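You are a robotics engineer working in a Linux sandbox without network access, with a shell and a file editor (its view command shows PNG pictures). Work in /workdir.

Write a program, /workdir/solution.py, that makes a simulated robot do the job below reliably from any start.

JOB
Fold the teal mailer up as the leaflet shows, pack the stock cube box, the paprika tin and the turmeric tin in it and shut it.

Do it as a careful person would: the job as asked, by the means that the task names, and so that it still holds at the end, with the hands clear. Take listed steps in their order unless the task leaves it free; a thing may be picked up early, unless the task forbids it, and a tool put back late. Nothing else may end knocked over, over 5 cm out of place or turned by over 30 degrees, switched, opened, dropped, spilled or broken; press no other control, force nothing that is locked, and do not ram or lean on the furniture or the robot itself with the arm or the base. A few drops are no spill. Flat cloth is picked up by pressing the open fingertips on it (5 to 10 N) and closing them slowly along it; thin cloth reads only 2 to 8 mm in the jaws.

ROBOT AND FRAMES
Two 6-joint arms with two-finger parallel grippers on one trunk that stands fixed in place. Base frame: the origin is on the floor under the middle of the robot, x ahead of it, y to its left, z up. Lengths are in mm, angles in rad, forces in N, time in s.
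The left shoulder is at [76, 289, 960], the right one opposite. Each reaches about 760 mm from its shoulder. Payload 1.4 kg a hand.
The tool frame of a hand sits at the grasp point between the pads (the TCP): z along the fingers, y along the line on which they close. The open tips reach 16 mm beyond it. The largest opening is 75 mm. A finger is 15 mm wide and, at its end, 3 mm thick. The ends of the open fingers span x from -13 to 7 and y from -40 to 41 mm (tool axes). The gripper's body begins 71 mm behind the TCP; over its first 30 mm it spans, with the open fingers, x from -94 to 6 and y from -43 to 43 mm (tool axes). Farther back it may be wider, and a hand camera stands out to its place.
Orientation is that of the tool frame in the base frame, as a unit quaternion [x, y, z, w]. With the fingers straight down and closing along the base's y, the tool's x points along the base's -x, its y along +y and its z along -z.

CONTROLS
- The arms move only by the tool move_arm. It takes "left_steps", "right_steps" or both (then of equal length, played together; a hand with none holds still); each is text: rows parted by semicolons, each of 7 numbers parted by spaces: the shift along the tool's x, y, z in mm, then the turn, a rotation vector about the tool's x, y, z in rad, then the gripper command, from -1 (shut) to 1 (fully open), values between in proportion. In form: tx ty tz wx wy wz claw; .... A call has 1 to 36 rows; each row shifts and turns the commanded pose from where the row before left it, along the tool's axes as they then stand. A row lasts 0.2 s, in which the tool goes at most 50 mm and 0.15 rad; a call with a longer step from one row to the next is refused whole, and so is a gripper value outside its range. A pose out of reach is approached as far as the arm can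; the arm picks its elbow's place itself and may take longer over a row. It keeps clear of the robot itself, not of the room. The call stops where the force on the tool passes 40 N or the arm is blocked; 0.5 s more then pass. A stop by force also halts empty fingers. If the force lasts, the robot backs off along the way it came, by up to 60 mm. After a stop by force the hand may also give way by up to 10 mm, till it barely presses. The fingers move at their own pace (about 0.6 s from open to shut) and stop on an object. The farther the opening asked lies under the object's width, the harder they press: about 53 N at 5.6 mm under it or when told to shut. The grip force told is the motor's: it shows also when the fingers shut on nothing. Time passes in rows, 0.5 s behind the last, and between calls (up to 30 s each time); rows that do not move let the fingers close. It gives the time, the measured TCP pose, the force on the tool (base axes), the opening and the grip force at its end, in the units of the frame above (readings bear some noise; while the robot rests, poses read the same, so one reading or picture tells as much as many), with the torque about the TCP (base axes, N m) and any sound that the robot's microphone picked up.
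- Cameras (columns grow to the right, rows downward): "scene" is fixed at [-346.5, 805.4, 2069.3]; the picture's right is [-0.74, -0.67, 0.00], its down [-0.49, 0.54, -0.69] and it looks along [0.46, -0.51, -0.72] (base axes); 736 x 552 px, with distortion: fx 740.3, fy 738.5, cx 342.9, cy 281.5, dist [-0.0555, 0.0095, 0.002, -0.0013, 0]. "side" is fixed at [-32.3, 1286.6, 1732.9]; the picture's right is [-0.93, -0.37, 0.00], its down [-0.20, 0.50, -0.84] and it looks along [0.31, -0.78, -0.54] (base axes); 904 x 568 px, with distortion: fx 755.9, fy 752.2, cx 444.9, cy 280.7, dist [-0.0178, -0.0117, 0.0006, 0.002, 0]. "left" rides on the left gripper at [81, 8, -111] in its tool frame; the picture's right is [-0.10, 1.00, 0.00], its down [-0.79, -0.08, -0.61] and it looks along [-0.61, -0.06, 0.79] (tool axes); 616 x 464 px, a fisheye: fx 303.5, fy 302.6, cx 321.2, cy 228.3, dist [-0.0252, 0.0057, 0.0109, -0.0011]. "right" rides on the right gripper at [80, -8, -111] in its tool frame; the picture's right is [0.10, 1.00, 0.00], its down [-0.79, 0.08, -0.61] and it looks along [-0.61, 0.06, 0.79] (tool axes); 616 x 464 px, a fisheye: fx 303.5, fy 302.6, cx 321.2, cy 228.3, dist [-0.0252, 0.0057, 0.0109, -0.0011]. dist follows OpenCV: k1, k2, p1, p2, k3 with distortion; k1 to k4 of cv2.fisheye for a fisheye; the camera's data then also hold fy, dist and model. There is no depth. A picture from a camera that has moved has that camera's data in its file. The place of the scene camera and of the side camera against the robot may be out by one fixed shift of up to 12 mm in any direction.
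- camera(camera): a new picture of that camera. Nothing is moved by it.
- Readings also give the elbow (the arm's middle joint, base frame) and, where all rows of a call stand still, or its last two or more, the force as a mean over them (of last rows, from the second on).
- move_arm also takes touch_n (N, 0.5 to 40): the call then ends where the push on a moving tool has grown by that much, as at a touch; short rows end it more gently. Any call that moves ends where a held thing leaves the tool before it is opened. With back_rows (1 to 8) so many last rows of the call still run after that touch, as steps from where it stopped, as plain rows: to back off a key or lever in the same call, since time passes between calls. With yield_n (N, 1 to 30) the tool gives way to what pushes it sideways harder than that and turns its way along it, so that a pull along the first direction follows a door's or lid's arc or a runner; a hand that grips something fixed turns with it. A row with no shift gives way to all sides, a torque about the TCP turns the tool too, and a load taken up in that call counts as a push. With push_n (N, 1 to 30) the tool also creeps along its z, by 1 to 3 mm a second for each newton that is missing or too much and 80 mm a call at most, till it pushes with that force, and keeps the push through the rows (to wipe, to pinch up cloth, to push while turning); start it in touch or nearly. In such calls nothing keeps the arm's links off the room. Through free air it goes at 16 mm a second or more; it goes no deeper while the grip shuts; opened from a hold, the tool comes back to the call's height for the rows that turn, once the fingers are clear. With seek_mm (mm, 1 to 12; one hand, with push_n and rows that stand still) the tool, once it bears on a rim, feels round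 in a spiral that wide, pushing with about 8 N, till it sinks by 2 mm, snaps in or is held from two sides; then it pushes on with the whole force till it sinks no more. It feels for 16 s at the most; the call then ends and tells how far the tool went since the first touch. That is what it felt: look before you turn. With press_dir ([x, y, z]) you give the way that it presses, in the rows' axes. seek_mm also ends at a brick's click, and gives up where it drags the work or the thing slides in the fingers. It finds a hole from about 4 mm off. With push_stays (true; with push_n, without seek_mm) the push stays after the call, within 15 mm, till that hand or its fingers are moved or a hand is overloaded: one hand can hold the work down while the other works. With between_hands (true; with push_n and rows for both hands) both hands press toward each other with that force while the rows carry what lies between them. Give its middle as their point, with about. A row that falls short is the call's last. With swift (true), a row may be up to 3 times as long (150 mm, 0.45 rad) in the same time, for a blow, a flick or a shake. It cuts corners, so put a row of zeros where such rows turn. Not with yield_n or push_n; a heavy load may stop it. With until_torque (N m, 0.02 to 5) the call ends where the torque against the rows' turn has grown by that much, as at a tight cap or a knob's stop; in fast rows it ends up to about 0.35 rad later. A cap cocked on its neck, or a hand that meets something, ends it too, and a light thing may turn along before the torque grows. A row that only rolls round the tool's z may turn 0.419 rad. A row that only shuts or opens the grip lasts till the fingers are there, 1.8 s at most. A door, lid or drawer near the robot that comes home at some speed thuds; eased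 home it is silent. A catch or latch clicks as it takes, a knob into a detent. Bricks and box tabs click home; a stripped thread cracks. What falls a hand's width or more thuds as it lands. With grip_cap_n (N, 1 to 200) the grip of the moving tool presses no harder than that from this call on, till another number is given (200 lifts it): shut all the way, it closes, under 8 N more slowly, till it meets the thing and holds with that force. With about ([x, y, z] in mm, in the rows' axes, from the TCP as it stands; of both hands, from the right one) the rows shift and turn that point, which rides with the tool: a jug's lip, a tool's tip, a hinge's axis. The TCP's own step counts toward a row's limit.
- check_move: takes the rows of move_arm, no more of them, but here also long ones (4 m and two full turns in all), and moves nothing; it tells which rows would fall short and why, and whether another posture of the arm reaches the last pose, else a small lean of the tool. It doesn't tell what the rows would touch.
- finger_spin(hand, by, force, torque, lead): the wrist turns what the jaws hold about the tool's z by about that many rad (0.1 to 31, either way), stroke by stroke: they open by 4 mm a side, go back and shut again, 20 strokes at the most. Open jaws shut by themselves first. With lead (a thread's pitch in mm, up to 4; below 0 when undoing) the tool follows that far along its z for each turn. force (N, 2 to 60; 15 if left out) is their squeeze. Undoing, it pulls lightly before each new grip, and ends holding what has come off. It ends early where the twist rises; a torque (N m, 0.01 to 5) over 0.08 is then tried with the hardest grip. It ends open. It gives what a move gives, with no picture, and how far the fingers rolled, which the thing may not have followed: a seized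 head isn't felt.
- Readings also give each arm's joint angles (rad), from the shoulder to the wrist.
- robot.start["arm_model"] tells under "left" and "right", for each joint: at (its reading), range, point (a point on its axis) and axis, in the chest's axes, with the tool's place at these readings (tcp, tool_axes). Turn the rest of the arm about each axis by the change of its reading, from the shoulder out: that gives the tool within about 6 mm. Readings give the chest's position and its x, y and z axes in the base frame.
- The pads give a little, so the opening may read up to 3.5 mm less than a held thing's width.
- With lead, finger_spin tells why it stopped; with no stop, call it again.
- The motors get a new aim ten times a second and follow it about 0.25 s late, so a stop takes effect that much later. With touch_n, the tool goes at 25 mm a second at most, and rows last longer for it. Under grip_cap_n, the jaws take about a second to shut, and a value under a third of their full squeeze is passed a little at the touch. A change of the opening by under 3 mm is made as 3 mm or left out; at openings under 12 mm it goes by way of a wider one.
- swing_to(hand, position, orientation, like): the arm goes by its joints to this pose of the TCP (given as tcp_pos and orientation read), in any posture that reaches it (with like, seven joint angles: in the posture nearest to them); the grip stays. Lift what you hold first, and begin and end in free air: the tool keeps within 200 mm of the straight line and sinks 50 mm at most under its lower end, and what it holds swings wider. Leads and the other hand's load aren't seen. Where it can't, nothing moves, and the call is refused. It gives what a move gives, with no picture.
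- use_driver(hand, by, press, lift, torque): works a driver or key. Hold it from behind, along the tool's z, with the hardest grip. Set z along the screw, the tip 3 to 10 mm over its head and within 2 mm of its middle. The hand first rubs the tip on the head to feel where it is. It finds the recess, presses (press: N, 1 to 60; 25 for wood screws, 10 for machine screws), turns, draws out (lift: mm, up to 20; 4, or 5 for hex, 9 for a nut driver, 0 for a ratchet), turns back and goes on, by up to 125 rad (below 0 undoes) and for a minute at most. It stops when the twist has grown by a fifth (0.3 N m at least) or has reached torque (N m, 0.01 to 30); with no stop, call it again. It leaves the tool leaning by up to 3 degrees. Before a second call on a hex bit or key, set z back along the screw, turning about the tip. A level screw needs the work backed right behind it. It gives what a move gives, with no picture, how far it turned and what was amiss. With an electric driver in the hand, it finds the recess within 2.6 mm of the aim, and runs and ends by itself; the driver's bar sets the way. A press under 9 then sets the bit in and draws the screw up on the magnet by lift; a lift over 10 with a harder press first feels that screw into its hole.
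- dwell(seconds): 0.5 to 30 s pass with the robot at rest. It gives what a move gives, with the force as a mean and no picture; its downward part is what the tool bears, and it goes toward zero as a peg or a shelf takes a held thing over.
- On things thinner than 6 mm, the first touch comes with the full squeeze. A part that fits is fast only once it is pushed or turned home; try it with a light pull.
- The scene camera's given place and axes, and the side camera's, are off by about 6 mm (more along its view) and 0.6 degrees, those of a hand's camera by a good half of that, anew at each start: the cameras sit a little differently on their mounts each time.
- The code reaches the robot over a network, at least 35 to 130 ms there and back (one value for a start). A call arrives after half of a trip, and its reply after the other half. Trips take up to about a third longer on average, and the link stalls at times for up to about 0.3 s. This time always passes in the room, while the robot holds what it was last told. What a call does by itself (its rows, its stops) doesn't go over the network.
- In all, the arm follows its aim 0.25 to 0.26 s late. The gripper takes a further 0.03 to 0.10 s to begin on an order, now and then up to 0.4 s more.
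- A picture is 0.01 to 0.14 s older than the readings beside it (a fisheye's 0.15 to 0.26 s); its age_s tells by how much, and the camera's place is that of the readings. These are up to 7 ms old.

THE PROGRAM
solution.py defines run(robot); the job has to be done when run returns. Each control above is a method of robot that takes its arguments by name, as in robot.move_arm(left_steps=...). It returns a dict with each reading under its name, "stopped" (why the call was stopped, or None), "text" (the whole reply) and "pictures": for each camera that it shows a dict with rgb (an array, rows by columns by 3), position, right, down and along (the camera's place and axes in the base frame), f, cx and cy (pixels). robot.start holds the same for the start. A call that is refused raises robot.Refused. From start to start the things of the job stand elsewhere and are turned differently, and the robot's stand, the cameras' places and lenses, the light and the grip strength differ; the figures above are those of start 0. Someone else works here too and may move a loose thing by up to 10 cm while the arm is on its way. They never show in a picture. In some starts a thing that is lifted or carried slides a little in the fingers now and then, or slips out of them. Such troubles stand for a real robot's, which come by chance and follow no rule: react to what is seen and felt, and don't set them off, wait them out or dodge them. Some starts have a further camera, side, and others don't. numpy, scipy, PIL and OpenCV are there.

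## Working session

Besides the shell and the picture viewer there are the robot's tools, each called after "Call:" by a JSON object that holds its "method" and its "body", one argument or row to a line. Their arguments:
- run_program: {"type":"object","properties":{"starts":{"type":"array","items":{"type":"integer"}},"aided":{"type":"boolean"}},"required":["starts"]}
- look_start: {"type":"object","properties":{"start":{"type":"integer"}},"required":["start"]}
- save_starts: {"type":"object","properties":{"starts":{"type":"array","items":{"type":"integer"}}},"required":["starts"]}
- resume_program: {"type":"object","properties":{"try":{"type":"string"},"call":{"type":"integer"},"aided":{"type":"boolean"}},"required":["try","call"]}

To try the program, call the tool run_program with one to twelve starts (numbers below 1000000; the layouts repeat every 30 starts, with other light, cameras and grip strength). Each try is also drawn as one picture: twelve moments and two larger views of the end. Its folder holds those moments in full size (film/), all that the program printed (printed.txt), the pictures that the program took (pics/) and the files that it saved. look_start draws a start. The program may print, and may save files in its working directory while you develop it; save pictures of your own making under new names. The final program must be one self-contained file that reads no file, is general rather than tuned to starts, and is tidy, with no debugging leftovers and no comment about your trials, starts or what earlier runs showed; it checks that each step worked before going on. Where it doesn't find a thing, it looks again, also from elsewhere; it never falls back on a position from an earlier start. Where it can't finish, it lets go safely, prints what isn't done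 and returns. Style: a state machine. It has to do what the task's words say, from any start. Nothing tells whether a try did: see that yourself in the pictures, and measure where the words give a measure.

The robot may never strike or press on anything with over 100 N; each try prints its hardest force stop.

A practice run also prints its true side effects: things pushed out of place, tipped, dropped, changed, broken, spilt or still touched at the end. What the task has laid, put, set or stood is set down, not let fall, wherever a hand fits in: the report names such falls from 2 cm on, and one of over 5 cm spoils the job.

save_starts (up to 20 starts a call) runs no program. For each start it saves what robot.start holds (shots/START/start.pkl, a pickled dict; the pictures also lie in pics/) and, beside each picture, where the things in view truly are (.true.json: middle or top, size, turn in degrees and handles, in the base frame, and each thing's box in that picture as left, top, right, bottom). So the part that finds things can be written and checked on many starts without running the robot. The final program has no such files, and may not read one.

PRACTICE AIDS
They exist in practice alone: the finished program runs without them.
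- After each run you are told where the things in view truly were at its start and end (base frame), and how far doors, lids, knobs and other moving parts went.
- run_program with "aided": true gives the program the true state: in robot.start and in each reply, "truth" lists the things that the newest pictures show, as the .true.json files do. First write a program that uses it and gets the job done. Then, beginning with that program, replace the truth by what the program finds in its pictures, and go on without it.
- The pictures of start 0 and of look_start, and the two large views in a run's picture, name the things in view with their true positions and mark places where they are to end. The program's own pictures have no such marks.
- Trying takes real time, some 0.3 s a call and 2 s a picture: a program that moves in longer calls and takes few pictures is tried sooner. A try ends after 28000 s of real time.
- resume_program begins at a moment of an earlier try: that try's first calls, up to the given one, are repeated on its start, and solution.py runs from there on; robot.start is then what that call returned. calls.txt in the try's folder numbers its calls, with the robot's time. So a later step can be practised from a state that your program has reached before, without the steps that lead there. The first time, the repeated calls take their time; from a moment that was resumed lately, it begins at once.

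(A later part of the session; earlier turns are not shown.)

```bash
cd /workdir; cat src/f_room.py src/m_job.py
```

```text
# ---------------------------------------------------------------- keeping clear

def block(xs, ys, zs):
    return list(product(xs, ys, zs))


def faces(corners):
    return np.unique(ConvexHull(corners).equations.round(4), axis=0)


FINGERTIP = np.array(block((-5, 6), (0, 3), (16,)), float)
FINGER = np.vstack([FINGERTIP, block((-33, 6), (0, 10), (-21,)), block((-75, 6), (0, 26), (-62,)), block((-75, 6), (0, 26), (-71,))])
PALM = np.array(block((-94, -60, -27, 6), (-43, 0, 43), (-56, -101)), float)
CAMERA = np.array(block((74, 102), (-20, 0, 20), (-95, -138)) + block((0,), (-8, 8), (-117, -130)), float)
SOLIDS = [faces(FINGER), faces(PALM), faces(CAMERA)]
FINGER_SKIN = np.vstack([FINGER[k:k + 4] + t * (FINGER[k + 4:k + 8] - FINGER[k:k + 4]) for k in (0, 4) for t in (0.25, 0.5, 0.75, 1)])
FINGER_BALLS = np.array([(4, 1, 18, 5), (5, 10, -21, 5), (-33, 10, -17, 5), (-4, 27, -62, 5),
                         (-62, 17, -47, 6), (-93, 18, -58, 5)], float)
HAND_BALLS = np.array([(x, s * y, z, r) for s in (-1, 1) for x, y, z, r in
                       ((1, 38, -80, 4), (-93, 32, -79, 7), (-40, 42, -89, 6), (-22, 12, -86, 26), (-66, 12, -86, 26))]
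                      + [(90, 0, -126, 18), (86, 0, -102, 9), (48, 0, -123, 9), (17, 0, -124, 8),
                         (-45, 0, -122, 32), (-45, 0, -157, 32)], float)
WRIST_BALLS = np.array([(17, 7, 1538, 41), (-46, 1, 1541, 36), (13, 0, 1482, 47)], float)
FOREARM_BALLS = np.array([(15, -6, 1467, 44), (31, -3, 1422, 28), (28, 0, 1390, 30), (28, 0, 1360, 31),
                          (33, -10, 1310, 34), (38, -30, 1266, 40)], float)
UPPER_BALLS = np.array([(80, 0, 960, 48), (78, 0, 1011, 48), (80, 4, 1075, 48), (86, 4, 1132, 47), (75, 28, 1237, 88)], float)
RADII = np.concatenate([b[:, 3] for b in (UPPER_BALLS, FINGER_BALLS, FINGER_BALLS, HAND_BALLS, WRIST_BALLS, FOREARM_BALLS)])
TRUNK_FRONT, TRUNK_HIGH = 161.0, 867.0
CLEARANCE = vec(2, 16, 14, 16, 18, 18, 14, 8)
EXCUSED, REGAINED = vec(0.5, 0.5, 0.5, 0.1, 0.05, 0.05, 0.5, 0.5), vec(30, 30, 30, 40, 50, 50, 30, 30)


def on_hand(T, width, finger, body):
    """Points of both fingers and of the hand's body, for a stack of poses and openings."""
    local = np.vstack([finger, finger * (1, -1, 1), body])
    side = np.r_[np.ones(len(finger)), -np.ones(len(finger)), np.zeros(len(body))]
    return carry(T, local) + (width[:, None] * side / 2)[..., None] * T[:, None, :3, 1]


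def balls(chain, q, width):
    """Centres of the balls that stand for an arm and its hand, for a stack of joint angles and openings."""
    moved = chain.links(q)
    upper, wrist, forearm = (carry(moved[link], (part[:, :3] + (0, 300, 0)) * (1, chain.side, 1))
                             for link, part in ((1, UPPER_BALLS), (3, WRIST_BALLS), (2, FOREARM_BALLS)))
    return np.concatenate([upper, on_hand(moved[5] @ chain.tool, width, FINGER_BALLS[:, :3], HAND_BALLS[:, :3]), wrist, forearm], 1)


def distances(a, b):
    squares = (a * a).sum(-1)[..., None] + (b * b).sum(-1)[..., None, :] - 2 * a @ b.swapaxes(-1, -2)
    return np.sqrt(np.maximum(squares, 0))


def gap_between(a, b):
    return (distances(a, b) - RADII[:, None] - RADII).min((-1, -2))


def gap_to_points(T, width, points, ease):
    """The hand's distance from points; near the fingertips, which are meant to touch, it counts as more."""
    P = T[:3, :3].T @ (points - T[:3, 3]).T
    P = P[:, (np.abs(P[1]) < 85) & (np.abs(P[0]) < 125) & (P[2] < 40) & (P[2] > -165)]
    if not P.size:
        return 25.0
    Q = np.array([P[0], np.abs(P[1]) - width / 2, P[2]])
    gaps = [(F[:, :3] @ X + F[:, 3:]).max(0) for X, F in zip((Q, P, P), SOLIDS)]
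    gaps[0] += np.maximum(0, ease * (1 - np.sqrt(Q[0] ** 2 + Q[1] ** 2 + (Q[2] - TIP[2]) ** 2) / 32))
    return min(g.min() for g in gaps)


def outside(a, b):
    """Signed distance from a square corner, given the distances from its two sides."""
    return np.hypot(np.maximum(a, 0), np.maximum(b, 0)) + np.minimum(np.maximum(a, b), 0)


def gap_to_trunk(centres):
    """An arm's distance from the trunk, from the mast on it, and from its own upper arm."""
    x, y, z = np.moveaxis(centres, -1, 0)
    trunk = (np.minimum(outside(x - TRUNK_FRONT, z - TRUNK_HIGH) - 4, np.hypot(x + 25, y) - 30) - RADII).min(-1)
    own = distances(centres[..., :5, :], centres[..., 5:33, :]) - RADII[:5, None] - RADII[5:33]
    return np.minimum(trunk, own.min((-1, -2)) - 5)


def strangeness(x):
    """The misfit of a value that lies x spreads from the usual."""
    return x * np.sqrt(0.25 + x * x / 4)


class Blocked(Trouble):
    """A hand finds no way to a place."""


class Thing:
    """An upright prism: the pose of its middle, its half sizes, and a radius by which its outline is rounded out."""

    def __init__(self, T, half, radius=0.0):
        self.T, self.half, self.radius = T, vec(*half), radius

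    def at(self, T):
        return Thing(T, self.half, self.radius)

    def gap_in_plan(self, points):
        d = np.abs((points[..., :2] - self.T[:2, 3]) @ self.T[:2, :2]) - self.half[:2]
        return outside(d[..., 0], d[..., 1]) - self.radius

    def gap(self, points):
        return outside(self.gap_in_plan(points), np.abs(points[..., 2] - self.T[2, 3]) - self.half[2])


class Room:
    """What the arms have to keep clear of: the leaflet beyond far, the table from its edge on, and the things on it."""

    def __init__(self, body):
        self.body = body
        self.edge, self.far = 0.0, 900.0
        self.board, self.goods, self.in_hand = None, {}, None

    @property
    def things(self):
        return [thing for name, thing in (('board', self.board), *self.goods.items()) if thing and name != self.in_hand]

    def gaps(self, hand, T, q, width, mailers, ease):
        """For a stack of poses the margins in mm (joint limits, trunk, leaflet, table, mailer, things), and the arm's balls."""
        centres = balls(self.body[hand].chain, q, width)
        card = [min(gap_to_points(T[k], width[k], m.cloud, ease) - 1.5, (distances(centres[k, -11:], m.tall) - RADII[-11:, None]).min(initial=25))
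                for k, m in enumerate(mailers)]
        skin = on_hand(T, width, np.vstack([FINGERTIP, FINGER_SKIN]), np.vstack([PALM, CAMERA]))
        things = np.min([thing.gap(skin).min(1) for thing in self.things] + [np.full(len(T), 25.0)], 0)
        leaflet = (self.far + 0.4 * (centres[..., 2] - TABLE) - centres[..., 0] - RADII).min(1) + 5
        table = on_hand(T, width, FINGER[4:], np.vstack([PALM, CAMERA]))[..., 2].min(1) - TABLE - 3
        return np.c_[120 * leeway(q), gap_to_trunk(centres), leaflet, table, card, things], centres

    def ordered(self, hand, steps):
        """The arm's balls at the poses that are commanded for steps, which is what the robot's own guard goes by."""
        arm = self.body[hand]
        q = arm.joints_for(np.array([step.T for step in steps]), False)
        q = q + arm.chain.torques(q, np.array([step.push for step in steps])) * (1 / STIFFNESS + FLEX)
        return balls(arm.chain, q, np.array([step.width for step in steps]))

    def standing(self, hand):
        """The balls of an arm at rest: where it is, and where it is commanded to be."""
        arm = self.body[hand]
        return balls(arm.chain, np.array([arm.aim, arm.chain.solve(arm.sent)]), np.full(2, arm.width))

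    def berth(self, mailer):
        """How well the mailer lies: on the table, and clear of the leaflet and of the board."""
        if mailer.berth is None:
            points = mailer.bent({}).cloud[::2]
            low = points[points[:, 2] < TABLE + 45]
            mailer.berth = min(mailer.place[0] - self.edge - 20, self.far + 8 - points[:, 0].max(), self.board.gap_in_plan(low).min() - 8)
        return mailer.berth

    def margins(self, moments):
        """A row of margins for each moment, which is a mailer and the steps that one hand or both are at."""
        out, both, arms = np.full((len(moments), 16), 25.0), [len(steps) == 2 for _, steps in moments], []
        for column, hand in zip((0, 7), SIDE):
            rows = [k for k, (_, steps) in enumerate(moments) if hand in steps]
            if rows:
                steps = [moments[k][1][hand] for k in rows]
                T, width = np.array([step.T for step in steps]), np.array([step.width for step in steps])
                gaps, centres = self.gaps(hand, T, self.body[hand].joints_for(T, False), width, [moments[k][0] for k in rows], 20.0)
                orders, tips = self.ordered(hand, steps), carry(T, TIP)
                gaps[:, 1] = np.minimum(gaps[:, 1], gap_to_trunk(orders))
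                pressing = (np.array([step.push[2] for step in steps]) < -4) & (tips[:, 2] < TABLE + 15)
                out[rows, column:column + 7] = np.c_[gaps, np.where(pressing, tips[:, 0] - self.edge - 4, 25)]
                arms.append(np.array([centres, orders])[:, np.take(both, rows)])
        if any(both):
            out[both, 14] = gap_between(*arms).min(0) - 8
        out[:, 15] = [self.berth(mailer) for mailer, _ in moments]
        return out

    def best(self, build, free, first=None, tries=4, enough=5.0):
        """Choose free values, given as (usual, spread), so that the moments built from them keep clear.
        Gives a cost, the least margin and the values."""
        (usual, spread), rng = np.array(list(free.values()), float).T, np.random.default_rng(0)

        def tried(x):
            margins = self.margins(list(build(dict(zip(free, usual + spread * x)))))
            tight = np.maximum(0, 14 - margins.ravel()) / 7
            misfit = np.r_[strangeness(x), tight * (0.25 + 0.5 * tight) * (4 / (3 + len(margins))) ** 0.5]
            return misfit @ misfit, margins.min(), x, misfit

        def descend(x):
            now, damping, stalls = tried(x), 0.3, 0
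            while now[0] > 0.3 and stalls < 2:
                before, _, x, misfit = now
                steps = rng.choice((-0.08, 0.08), len(x))
                slopes = np.array([tried(x + dx)[3] - misfit for dx in np.diag(steps)]) / steps[:, None]
                for _ in range(4):
                    trial = tried(x - capped(np.linalg.solve(slopes @ slopes.T + damping * np.eye(len(x)), slopes @ misfit), 1.5))
                    if trial[0] < before:
                        now, damping = trial, damping / 2.5
                        break
                    damping = min(5 * damping, 100)
                stalls += now[0] > 0.96 * before
            return now
        found = descend(([(first or {}).get(key, value[0]) for key, value in free.items()] - usual) / spread)
        for _ in range(tries - 1):
            if found[0] > enough:
                found = min(found, descend(0.6 * found[2] + 0.7 * rng.normal(size=len(free))), key=lambda end: end[0])
        return found[0], found[1], dict(zip(free, usual + spread * found[2]))

    def route(self, hand, goal, width, mailer, load=0.0):
        """Poses by which a hand, with a load of some radius, gets to a goal by its joints: trees grow from both ends till they meet."""
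        arm, other, rng = self.body[hand], self.standing(OTHER[hand]), np.random.default_rng(0)
        ends = np.array([arm.aim, arm.joints_for(goal)])
        sag = [end - arm.joints_for(arm.true_pose(end, np.zeros(6)), False) for end in ends]

        def placed(q):
            return arm.true_pose(q, np.zeros(6))

        def margins(q):
            T, found = arm.stand(arm.errors) @ arm.chain.forward(q + arm.errors[:6] - np.mean(sag, 0))[0], []
            for opening in {round(width / 4) * 4, round(arm.width / 4) * 4}:
                gaps, centres = self.gaps(hand, T, q, np.full(len(q), opening), [mailer] * len(q), 0.0)
                if load:
                    gaps[:, 4] = np.minimum(gaps[:, 4], distances(T[:, :3, 3], mailer.cloud).min(1) - load)
                    gaps[:, 5] = np.min([gaps[:, 5]] + [thing.gap(T[:, :3, 3]) - load for thing in self.things], 0)
                found.append(np.c_[gaps, gap_between(centres[:, None], other) - 6])
            return np.min(found, 0)
        at_ends = margins(ends) - 2

        def reach(a, b):
            count = 1 + int(np.abs(b - a).max() / 0.05)
            for first in range(0, count, 12):
                q = a + (b - a) * np.arange(first + 1, min(first + 12, count) + 1)[:, None] / count
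                eased = [least + REGAINED * np.maximum(0, np.abs(q - end).max(1)[:, None] - EXCUSED) for end, least in zip(ends, at_ends)]
                blocked = (margins(q) < np.minimum(CLEARANCE, np.minimum(*eased))).any(1)
                if blocked.any():
                    return (first + blocked.argmax()) / count
            return 1.0
        trees, path = ([[ends[0]]], [[ends[1]]]), list(ends) if reach(*ends) == 1 else None
        for attempt in range(0 if path else 900):
            k = attempt % 2
            branch = trees[k][int(len(trees[k]) * rng.random() ** 0.6)]
            T = placed(branch[-1])
            R = between(T[:3, :3], placed(ends[1 - k])[:3, :3], rng.uniform(-0.5, 0.6))
            q = arm.joints_for(pose(R, T[:3, 3] + rng.normal(size=3) * 70 + (0, 40 * SIDE[hand], 40)))
            if len(branch) == 1 and attempt % 6 < 4:
                q = arm.joints_for(pose(T[:3, :3], T[:3, 3] + rng.normal(size=3) * 15 + rng.random(2) @ [-90 * T[:3, 2], (0, 0, 90)]))
            q = branch[-1] + reach(branch[-1], q) * (q - branch[-1])
            if np.abs(q - branch[-1]).max() > 0.08:
                trees[k].append(branch + [q])
                near = min(trees[1 - k], key=lambda way: np.linalg.norm(way[-1] - q))
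                if reach(q, near[-1]) == 1:
                    path = (branch + [q] + near[::-1])[::1 - 2 * k]
                    break
        if path is None:
            raise Blocked(f'no clear way for the {hand} hand')
        vias, i = [], 0
        while i < len(path) - 1:
            i = next(n for n in range(len(path) - 1, i, -1) if n == i + 1 or reach(path[i], path[n]) == 1)
            vias.append(placed(path[i]))
        return vias[:-1] + [goal]


# ---------------------------------------------------------------- the job

class State(Enum):
    SURVEY, INSPECT, WORK, SHIFT, RECOVER, GIVE_UP, END = range(7)


class Job(Looker):
    """A state machine: look, do the leaflet's first step that is not done yet, and look again."""

    def __init__(self, robot):
        super().__init__(Body(robot))
        self.tries, self.shifts, self.mishaps = Counter(), Counter(), 0
        self.latched, self.better_place = set(), None
        self.step, self.action, self.trouble = 'find the mailer and the goods', None, None

    def leaflet(self):
        """The steps that are still to do, in their order."""
        a = self.mailer.angles

        def short(name, step, angle):
            return a[name] < angle - 3 * self.tries[step]
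        if all(angle < 45 for name, angle in a.items() if 'ear' in name):
            if a['back'] < 18 and a['left wing'] < 10:
                yield 'lift the left wing', self.pinch_wing
            if a['back'] < 62:
                yield 'raise the back wall', self.raise_back
            if a['front'] < 16:
                yield 'crease the front wall', partial(self.kink, 'front', 60)
            if short('back', 'set the back wall', 91 if a['front'] < 45 else 79):
                yield 'set the back wall', partial(self.raise_back, 160)
            if short('front', 'set the front wall', 91):
                yield 'set the front wall', self.press_front
        for hand, end in product(SIDE, ('back', 'front')):
            if hand not in self.latched and a[f'{hand} outer'] < 45 and short(f'{hand} {end} ear', f'turn the {hand} {end} ear in', 76):
                yield f'turn the {hand} {end} ear in', partial(self.turn_ear, hand, end)
        for hand in ('right', 'left'):
            if hand not in self.latched:
                if a[f'{hand} wing'] > 8:
                    yield f'flatten the {hand} wing', partial(self.twist, [hand], f'{hand} wing', -22)
                if a[f'{hand} outer'] < 6:
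                    yield f'crease the {hand} side', partial(self.kink, f'{hand} outer', 27)
                yield f'roll the {hand} side in', partial(self.latch, hand)
        if a['lid'] < 35:
            if a['flap'] < 50:
                yield 'fold the flap', partial(self.twist, list(SIDE), 'flap', 118, -30)
            for hand in ('right', 'left'):
                if short(f'{hand} wing', f'fold the {hand} wing', 94):
                    yield f'fold the {hand} wing', partial(self.crimp_wing, hand)
            for name in sorted(GOODS, key=lambda name: np.linalg.norm(self.goods[name].T[:3, 3] - self.body['right'].chain.shoulder)):
                if not self.packed(name):
                    yield f'pack the {name}', partial(self.pack, name)
        if a['lid'] < 64:
            yield 'tuck the flap in', self.tuck
        if a['lid'] < 86:
            yield 'press the lid shut', self.press_lid

    def latch(self, hand):
        if self.roll_side(hand):
            self.latched.add(hand)

    def on_survey(self):
        self.survey()
        return State.INSPECT

    def on_inspect(self):
        unseen = self.inspect()
        for name in unseen:
            if self.step == f'pack the {name}':
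                self.search_goods([name])
        self.step, self.action = next(self.leaflet(), (None, None))
        return State.END if self.step is None else State.WORK if self.tries[self.step] < 5 else State.GIVE_UP

    def on_work(self):
        self.may_move = self.shifts[self.step] < 2 + self.tries[self.step]
        self.tries[self.step] += 1
        try:
            self.action()
        except Misplaced as misplaced:
            self.tries[self.step] -= 1
            self.better_place = misplaced.args[0]
            return State.SHIFT
        return State.INSPECT

    def on_shift(self):
        self.shifts[self.step] += 1
        if self.mailer.angles['back'] > 45:
            self.carry_to(self.better_place)
            return State.INSPECT
        self.drag_to(self.better_place)
        flat = max(self.mailer.angles.values()) < 5
        return State.SURVEY if flat and np.linalg.norm((self.mailer.place - self.surveyed.place)[:2]) > 90 else State.INSPECT

    def on_recover(self):
        self.mishaps += 1
        if self.mishaps > 25:
            return State.GIVE_UP
        if self.mailer is not None:
            self.put_back()
            self.back_off()
        return State.INSPECT if self.room.board else State.SURVEY

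    def on_give_up(self):
        print(f'Not done: {self.step}, and all that follows it. Last trouble: {self.trouble or "the step had no effect"}.')
        return State.END

    def run(self, state=State.SURVEY):
        while state is not State.END:
            try:
                state = getattr(self, 'on_' + state.name.lower())()
            except (Trouble, self.body.robot.Refused) as trouble:
                self.note(f'TROUBLE {trouble}')
                self.trouble, state = trouble, State.RECOVER
```

```bash
cd /workdir; cat src/g_hands.py
```

```text
# ---------------------------------------------------------------- working with the hands

UP = vec(0, 0, 1)
LEVEL = vec(1, 1, 0)
HOLDING = 14.0
GRIP = 25.0
HOME, HOME_SPREAD = vec(420, 60, 0), vec(50, 120, 18)
EASY, UNEASY, WORTH_MOVING, TIGHTEST = 5.0, 7.0, 3.5, -7.0


class Misplaced(Exception):
    """The mailer lies badly for a step. The argument is a better place."""


class Moved(Trouble):
    """Something is no longer where it was seen."""


def attitude(mailer, heading, back, left):
    """A hand that points down, is turned by a heading and then leans to the mailer's back and left."""
    return mailer.frame[:3, :3] @ turn(np.radians([-left, back, 0])) @ rz(heading) @ DOWN


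def touching(R, point, towards, width=0.0, finger=0):
    """The pose in which the shut tips, or the tip of one finger (+1 or -1), bear on a point from a direction."""
    corners = FINGERTIP + (0, width / 2, 0)
    corners = (corners * (1, finger, 1) if finger else np.vstack([corners, corners * (1, -1, 1)])) @ R.T
    middle = corners.mean(0)
    return pose(R, point - middle - towards * ((corners - middle) @ towards).max())


def beneath(T, mailer, name):
    """The pose of a shut hand, lowered away from a panel till the panel's edge just lies on the fingers."""
    points = carry(mailer.fold(name), COVERS[name] - (0, 0, 1.5))
    for _ in range(12):
        gap = gap_to_points(T, 0.0, points, 0.0)
        if gap > -0.3:
            break
        T = shifted(T, 1.1 * gap * mailer.inward(name))
    return T


def edgewise(lean, facing):
    """A hand that points along a panel's -u, turned in the panel's plane, with a finger on either face."""
    return rz(lean) @ np.array([[0, 0, -1], [-facing, 0, 0], [0, facing, 0]])


def astride(mailer, name, r, along, lean, tilt, facing, gap, push=(0, 0, 0)):
    """The step that has one fingertip on a folding panel, r from its crease, and the other a gap behind its parent."""
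    parent, hinge, _ = PANELS[name]
    F, point = mailer.fold(parent) @ hinge, carry(mailer.fold(name) @ hinge, (r, along, -1.5))
    R = F[:3, :3] @ ry(lean) @ edgewise(0, facing) @ ry(-tilt)
    width = np.clip(((point - F[:3, 3]) @ F[:3, 2] + 1.5 + gap) / cosd(lean), 0, 75)
    return Step(touching(R, point, mailer.inward(name), width, facing), push, width, facing * width / 2)


def lowest(T, width):
    """The height of the lowest corner of the fingertips."""
    corners = FINGERTIP + (0, width / 2, 0)
    return carry(T, np.vstack([corners, corners * (1, -1, 1)]))[:, 2].min()


def shifted(T, by):
    return pose(p=by) @ T


def about(T, axis, degrees):
    """The turn about an axis through the origin of a pose."""
    return pose(turn(np.radians(degrees) * axis), T[:3, 3]) @ pose(p=-T[:3, 3])


def drawn_back(T, mm):
    return T @ pose(p=(0, 0, -mm))


def holder(hand, heading, back, out, spread=(35, 15, 15)):
    """Free values for the attitude of a hand that holds something down."""
    s = SIDE[hand]
    return dict(zip(('hold heading', 'hold back', 'hold left'), zip((s * heading, back, s * out), spread)))


def holding(m, p, u, v, w=3.0):
    """Steps that bring the shut tips down on a spot: above it, just over it, and pressing."""
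    T = touching(attitude(m, p['hold heading'], p['hold back'], p['hold left']), m.spot('floor', u, v, w), -UP)
    return [Step(shifted(drawn_back(T, 50), 8 * UP), width=0.0), Step(shifted(T, 4 * UP), width=0.0, speed=70),
            Step(T, -HOLDING * UP, width=0.0, speed=25)]


def on_floor(m, p, v):
    return holding(m, p, np.clip(p['hold u'], -42, 42), np.clip(v, -76, 76))


def by_flap(hand, facing, p, mailers):
    """Steps of a hand that takes the flap: clear of it, holding it in each pose of the mailer, and clear again."""
    grip = pose(edgewise(SIDE[hand] * p['grip lean'], facing), (261, SIDE[hand] * p['grip v'], 1.5))
    poses = [m.fold('flap') @ grip for m in mailers]
    return [Step(T, width=width) for T, width in zip([drawn_back(poses[0], 55), *poses, drawn_back(poses[-1], 55)],
                                                     [56.0, 56.0] + [0.0] * (len(poses) - 2) + [56.0, 56.0])]


class Script:
    """The path of a working hand by phases, each a list of (mailer, step), and the steps of the hand that holds."""

    def __init__(self, hand, hold, inward, bearing, outward, alone=(), finish=()):
        self.hand, self.hold, self.alone, self.finish = hand, hold, alone, finish
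        self.inward, self.bearing, self.outward = inward, bearing, outward

    def __iter__(self):
        path = [*self.inward, *self.bearing, *self.finish, *self.outward]
        for k, (m, step) in enumerate(path):
            yield m, {self.hand: step, **({OTHER[self.hand]: self.hold[2 * (0 < k < len(path) - 1)]} if self.hold else {})}
        for m, step in self.alone:
            yield m, {self.hand: step}


class Hands:
    """Planned moves of the two hands round the mailer."""

    def __init__(self, body):
        self.body, self.room, self.mailer = body, Room(body), None
        self.go, self.may_move = body.move, True

    def follow(self, hand, vias, width):
        self.go({hand: [Step(T, width=width) for T in vias + vias[-1:]]}, speed=170, spin=0.6, by_joints=True, grip_cap_n=GRIP)

    def travel(self, hand, goal, width):
        vias = self.room.route(hand, goal, width, self.mailer)
        self.follow(hand, vias, width)
        return vias

    def rest(self, hand):
        s = SIDE[hand]
        place = vec(290, s * max(s * self.mailer.place[1] + 270, 230), 950)
        return self.travel(hand, pose(rz(-45 * s) @ ry(-5) @ DOWN, place), 0.0)

    def in_way(self, hand, steps):
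        """How near the other arm stands to where these steps take a hand."""
        return gap_between(self.room.ordered(hand, steps), self.room.standing(OTHER[hand])[1]).min()

    def arrive(self, goals):
        """Take hands to their steps, first the one whose place is free."""
        order = sorted(goals, key=lambda hand: -min(self.in_way(hand, [goals[hand]]), 40))
        if self.in_way(order[0], [goals[order[0]]]) < 14:
            self.rest(OTHER[order[0]])
        for hand in order:
            try:
                self.travel(hand, goals[hand].T, goals[hand].width)
            except Blocked:
                self.rest(OTHER[hand])
                self.travel(hand, goals[hand].T, goals[hand].width)
                if hand != order[0]:
                    self.travel(order[0], goals[order[0]].T, goals[order[0]].width)

    def make_room(self, hand, steps):
        if self.in_way(hand, steps) < 25:
            self.rest(OTHER[hand])

    def back_off(self):
        """Let go of whatever card the fingers hold, and draw both hands back along their fingers."""
        for hand in sorted(SIDE, key=lambda hand: -self.body[hand].push[2]):
            arm = self.body[hand]
            arm.rebase()
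            T, width = arm.now, min(75.0, arm.width + 20) * (arm.width > 1.2)
            if gap_to_points(T, arm.width, np.vstack([self.mailer.cloud, T[:3, 3] * LEVEL + TABLE * UP]), 0.0) < 22:
                for out, up in ((70, 15), (45, 5), (0, 45), (20, 0)):
                    try:
                        self.go({hand: [Step(T, width=width)] * 3 + [Step(shifted(drawn_back(T, out), up * UP))]}, speed=60)
                        break
                    except Trouble:
                        T = arm.now

    def plan(self, ways, movable=True, mailer=None):
        """The best of several ways, each a builder of moments with its free values. It may call for a better place."""
        m = mailer or self.mailer

        def search(placing, first=None):
            found = []
            for build, free in ways:
                def made(p):
                    return build(m.moved([p[key] for key in placing]) if placing else m, p)
                cost, margin, p = self.room.best(made, {**free, **placing}, first)
                found.append((cost, margin, p, made(p)))
                if cost < EASY:
                    break
            return min(found, key=lambda way: way[0])
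        cost, margin, p, moments = search({})
        self.moments = list(moments)
        self.note(f'plan {cost:.1f} m{margin:.1f} ' + ' '.join(f'{v:.0f}' for v in p.values()))
        cost += np.sum(strangeness((m.place - HOME) / HOME_SPREAD) ** 2)
        if movable and self.may_move and cost > UNEASY:
            placing = dict(zip(('x', 'y', 'yaw'), zip(HOME, HOME_SPREAD)))
            there = search(placing)
            if there[0] > 2 * EASY:
                there = min(there, search(placing, dict(zip(placing, m.place))), key=lambda way: way[0])
            self.note(f'plan there {there[0]:.1f} m{there[1]:.1f} ' + ' '.join(f'{v:.0f}' for v in there[2].values()))
            if 1.2 * there[0] + WORTH_MOVING < cost:
                raise Misplaced(vec(*(there[2][key] for key in placing)))
        if margin < TIGHTEST:
            raise Trouble('there is no room for the hands')
        return moments

    def confirm(self, hands):
        pass

    def take(self, hand, T):
        self.go({hand: [Step(T), *[Step(T, width=w) for w in (40, 25, 12, 0, 0, 0)]]}, speed=70)
        self.note(f'took w{self.body[hand].width:.1f}')
        if not 1.0 < self.body[hand].width < 6:
            raise Trouble('the fingers did not shut on the card')

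    def release(self, hand, at, above):
        self.go({hand: [Step(at), Step(at), *[Step(at, width=w) for w in (15, 40, 56, 56)], Step(above, speed=90)]}, speed=30, spin=0.2)

    def carry_to(self, place):
        """Take the mailer by its flap to another place, or as far towards it as one hand can."""
        m, grip = self.mailer, {'grip lean': (25, 25), 'grip v': (15, 22)}

        def way(hand, facing, goal):
            def build(m, p):
                m = m.bent({}, ('flap',))
                stops = [m, *(m.moved(m.place + t * (goal - m.place), 8) for t in (0, 0.33, 0.67, 1)), m.moved(goal)]
                return [(stop, {hand: step}) for stop, step in zip(stops[:1] + stops + stops[-1:], by_flap(hand, facing, p, stops))]
            return build, grip
        hands = sorted(SIDE, key=lambda hand: -SIDE[hand] * (m.place[1] + place[1]))
        moments = self.plan_towards(place, lambda goal: [way(hand, facing * SIDE[hand], goal) for facing in (1, -1) for hand in hands])
        hand, steps = next(iter(moments[0][1])), [step for _, steps in moments for step in steps.values()]
        self.make_room(hand, steps)
        self.arrive({hand: steps[0]})
        self.confirm([hand])
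        self.take(hand, steps[1].T)
        self.go({hand: steps[2:-2]}, speed=60, spin=0.25)
        self.note('carried')
        self.release(hand, steps[-2].T, steps[-1].T)
        self.mailer = Mailer(moments[-1][0].place, m.angles)

    def plan_towards(self, place, ways):
        for share in (1, 0.6, 0.3):
            try:
                moments = self.plan(ways(self.mailer.place + share * (place - self.mailer.place)), False)
            except Trouble:
                continue
            if self.room.margins(moments).min() > -2 or share < 0.5:
                return moments
        raise Trouble('the mailer cannot be moved')

    def fold(self, script, finish):
        """One hand holds the mailer; the other goes in, bears on the card, dwells and comes out.
        For a last stretch that the bearing hand does alone, the holding hand steps out of the card's way."""
        hand, other, down, alone, outward = script.hand, OTHER[script.hand], script.hold, script.alone, script.outward
        inward, bearing = script.inward, script.bearing
        self.arrive({other: down[0], hand: inward[0][1]})
        self.confirm([hand, other])
        self.go({other: down[1:]})
        table = self.enter(hand, [step for _, step in inward[1:]])
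        slid, reached = self.bear(hand, [step.changed(table) for _, step in inward[-1:] + bearing], down[2])
        down, alone = [step.changed(slid) for step in down], [step.changed(slid) for _, step in alone]
        if reached < len(bearing) - 1.5:
            way_in = (inward[:1] + bearing)[int(reached)::-1]
            alone, outward = [], [(m, Step(step.T, width=step.width)) for m, step in way_in]
            finish = 0.5
        if alone:
            self.mailer = Mailer(self.mailer.place + slid, bearing[-1][0].angles)
            self.go({hand: alone[1]})
            self.go({other: down[1::-1]})
            self.note('let go')
            try:
                vias = self.rest(other)
            except Blocked:
                vias = None
            else:
                self.bear(hand, alone[1:])
        if callable(finish):
            slid = finish(hand, down[2]) - bearing[-1][1].tip()
        else:
            self.body.dwell(finish)
        self.note('held')
        if alone:
            if vias:
                self.bear(hand, [step.changed(force=-0.7 * step.push[:3]) for step in alone[::-1]])
                self.follow(other, vias[-2::-1] + [down[0].T], 0.0)
            self.go({other: down[1:]})
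            self.note('back')
        self.go({hand: [step.changed(slid) for _, step in outward], other: down[2]}, speed=70)
        self.go({other: down[1::-1]})
        self.mailer = Mailer(outward[-1][0].place + slid * LEVEL, outward[-1][0].angles)

    def fold_alone(self, script, seconds):
        """One hand goes in, bears on the card, dwells and comes out; the mailer's own footing takes the load."""
        hand = script.hand
        self.make_room(hand, [steps[hand] for _, steps in script])
        self.arrive({hand: script.inward[0][1]})
        self.confirm([hand])
        self.go({hand: [step for _, step in script.inward[1:]]}, speed=60)
        self.bear(hand, [step for _, step in script.inward[-1:] + script.bearing])
        self.body.dwell(seconds)
        self.note('held')
        self.go({hand: [step for _, step in script.outward]}, speed=60)
        self.mailer = Mailer(self.mailer.place, script.outward[-1][0].angles)

    def bear(self, hand, steps, hold=None):
        """Follow steps against the card's spring, pushing harder where the hand lags. Gives how far the mailer slid and the hand got."""
        arm, holder, last = self.body[hand], self.body[OTHER[hand]], len(steps) - 1
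        pin, slid, extra, done, way, weight = hold and hold.tip(holder.now), np.zeros(3), np.zeros(3), 0.0, np.zeros(3), 0.0
        for _ in range(last + 6):
            aim = min(done + 1, last)
            k = min(int(aim - 1e-6), last - 1)
            stride = steps[k + 1].tip() - steps[k].tip()
            length = max(np.linalg.norm(stride), 1.0)
            extra, way = turn(np.cross(way, stride / length)) @ extra, stride / length
            step = steps[k].towards(steps[k + 1], aim - k).changed(slid, extra)
            weight = np.clip(weight + 0.6 * (holder.force[2] - HOLDING - 1), -5, 8)
            counter = capped(-0.4 * step.push[:3] * LEVEL - 0.15 * slid, 0.25 * HOLDING) + weight * UP
            self.go({hand: step, OTHER[hand]: hold.changed(force=counter)} if hold else {hand: step}, speed=60)
            moved = (hold.tip(holder.now) - pin) * LEVEL if hold else slid
            lag, slid = step.tip() - step.tip(arm.now) + moved - slid, moved
            self.note(f'{aim:.1f} lag{np.round(self.mailer.frame[:3, :3].T @ lag)} P{np.round(self.mailer.frame[:3, :3].T @ step.push[:3])} H{holder.force[2]:.0f} s{np.linalg.norm(slid):.0f}' + (f' w{arm.width:.0f}/{step.width:.0f}' if 0 < step.width < 75 else ''))
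            done = aim - np.clip((lag @ way - 4) / length, 0, 0.8)
            extra = capped(0.85 * extra + 0.13 * lag, 7.0)
            if aim == last and lag @ way < 3:
                break
        return slid, done

    def enter(self, hand, steps):
        """Go in. A step that dips under the table's top feels its height; the steps after it skim over that."""
        arm, table, trim = self.body[hand], None, 0.0
        for step in steps:
            depth = TABLE - lowest(step.T, step.width)
            self.go({hand: step.changed(((table or 0.0) + trim) * UP)}, speed=50)
            height = lowest(arm.now, step.width) - TABLE
            if table is not None:
                self.note(f'enter h{height - table:.1f} table {table:.1f} off{np.round(self.mailer.frame[:3, :3].T @ (step.tip(arm.now) - step.tip()))} F{arm.force[2]:.0f}')
            if depth > 1:
                table = height
            elif table is not None:
                trim = np.clip(trim - 0.7 * (height - table + depth), -2, 2)
        return (table or 0.0) * UP

    def note(self, tag):
        pass
```

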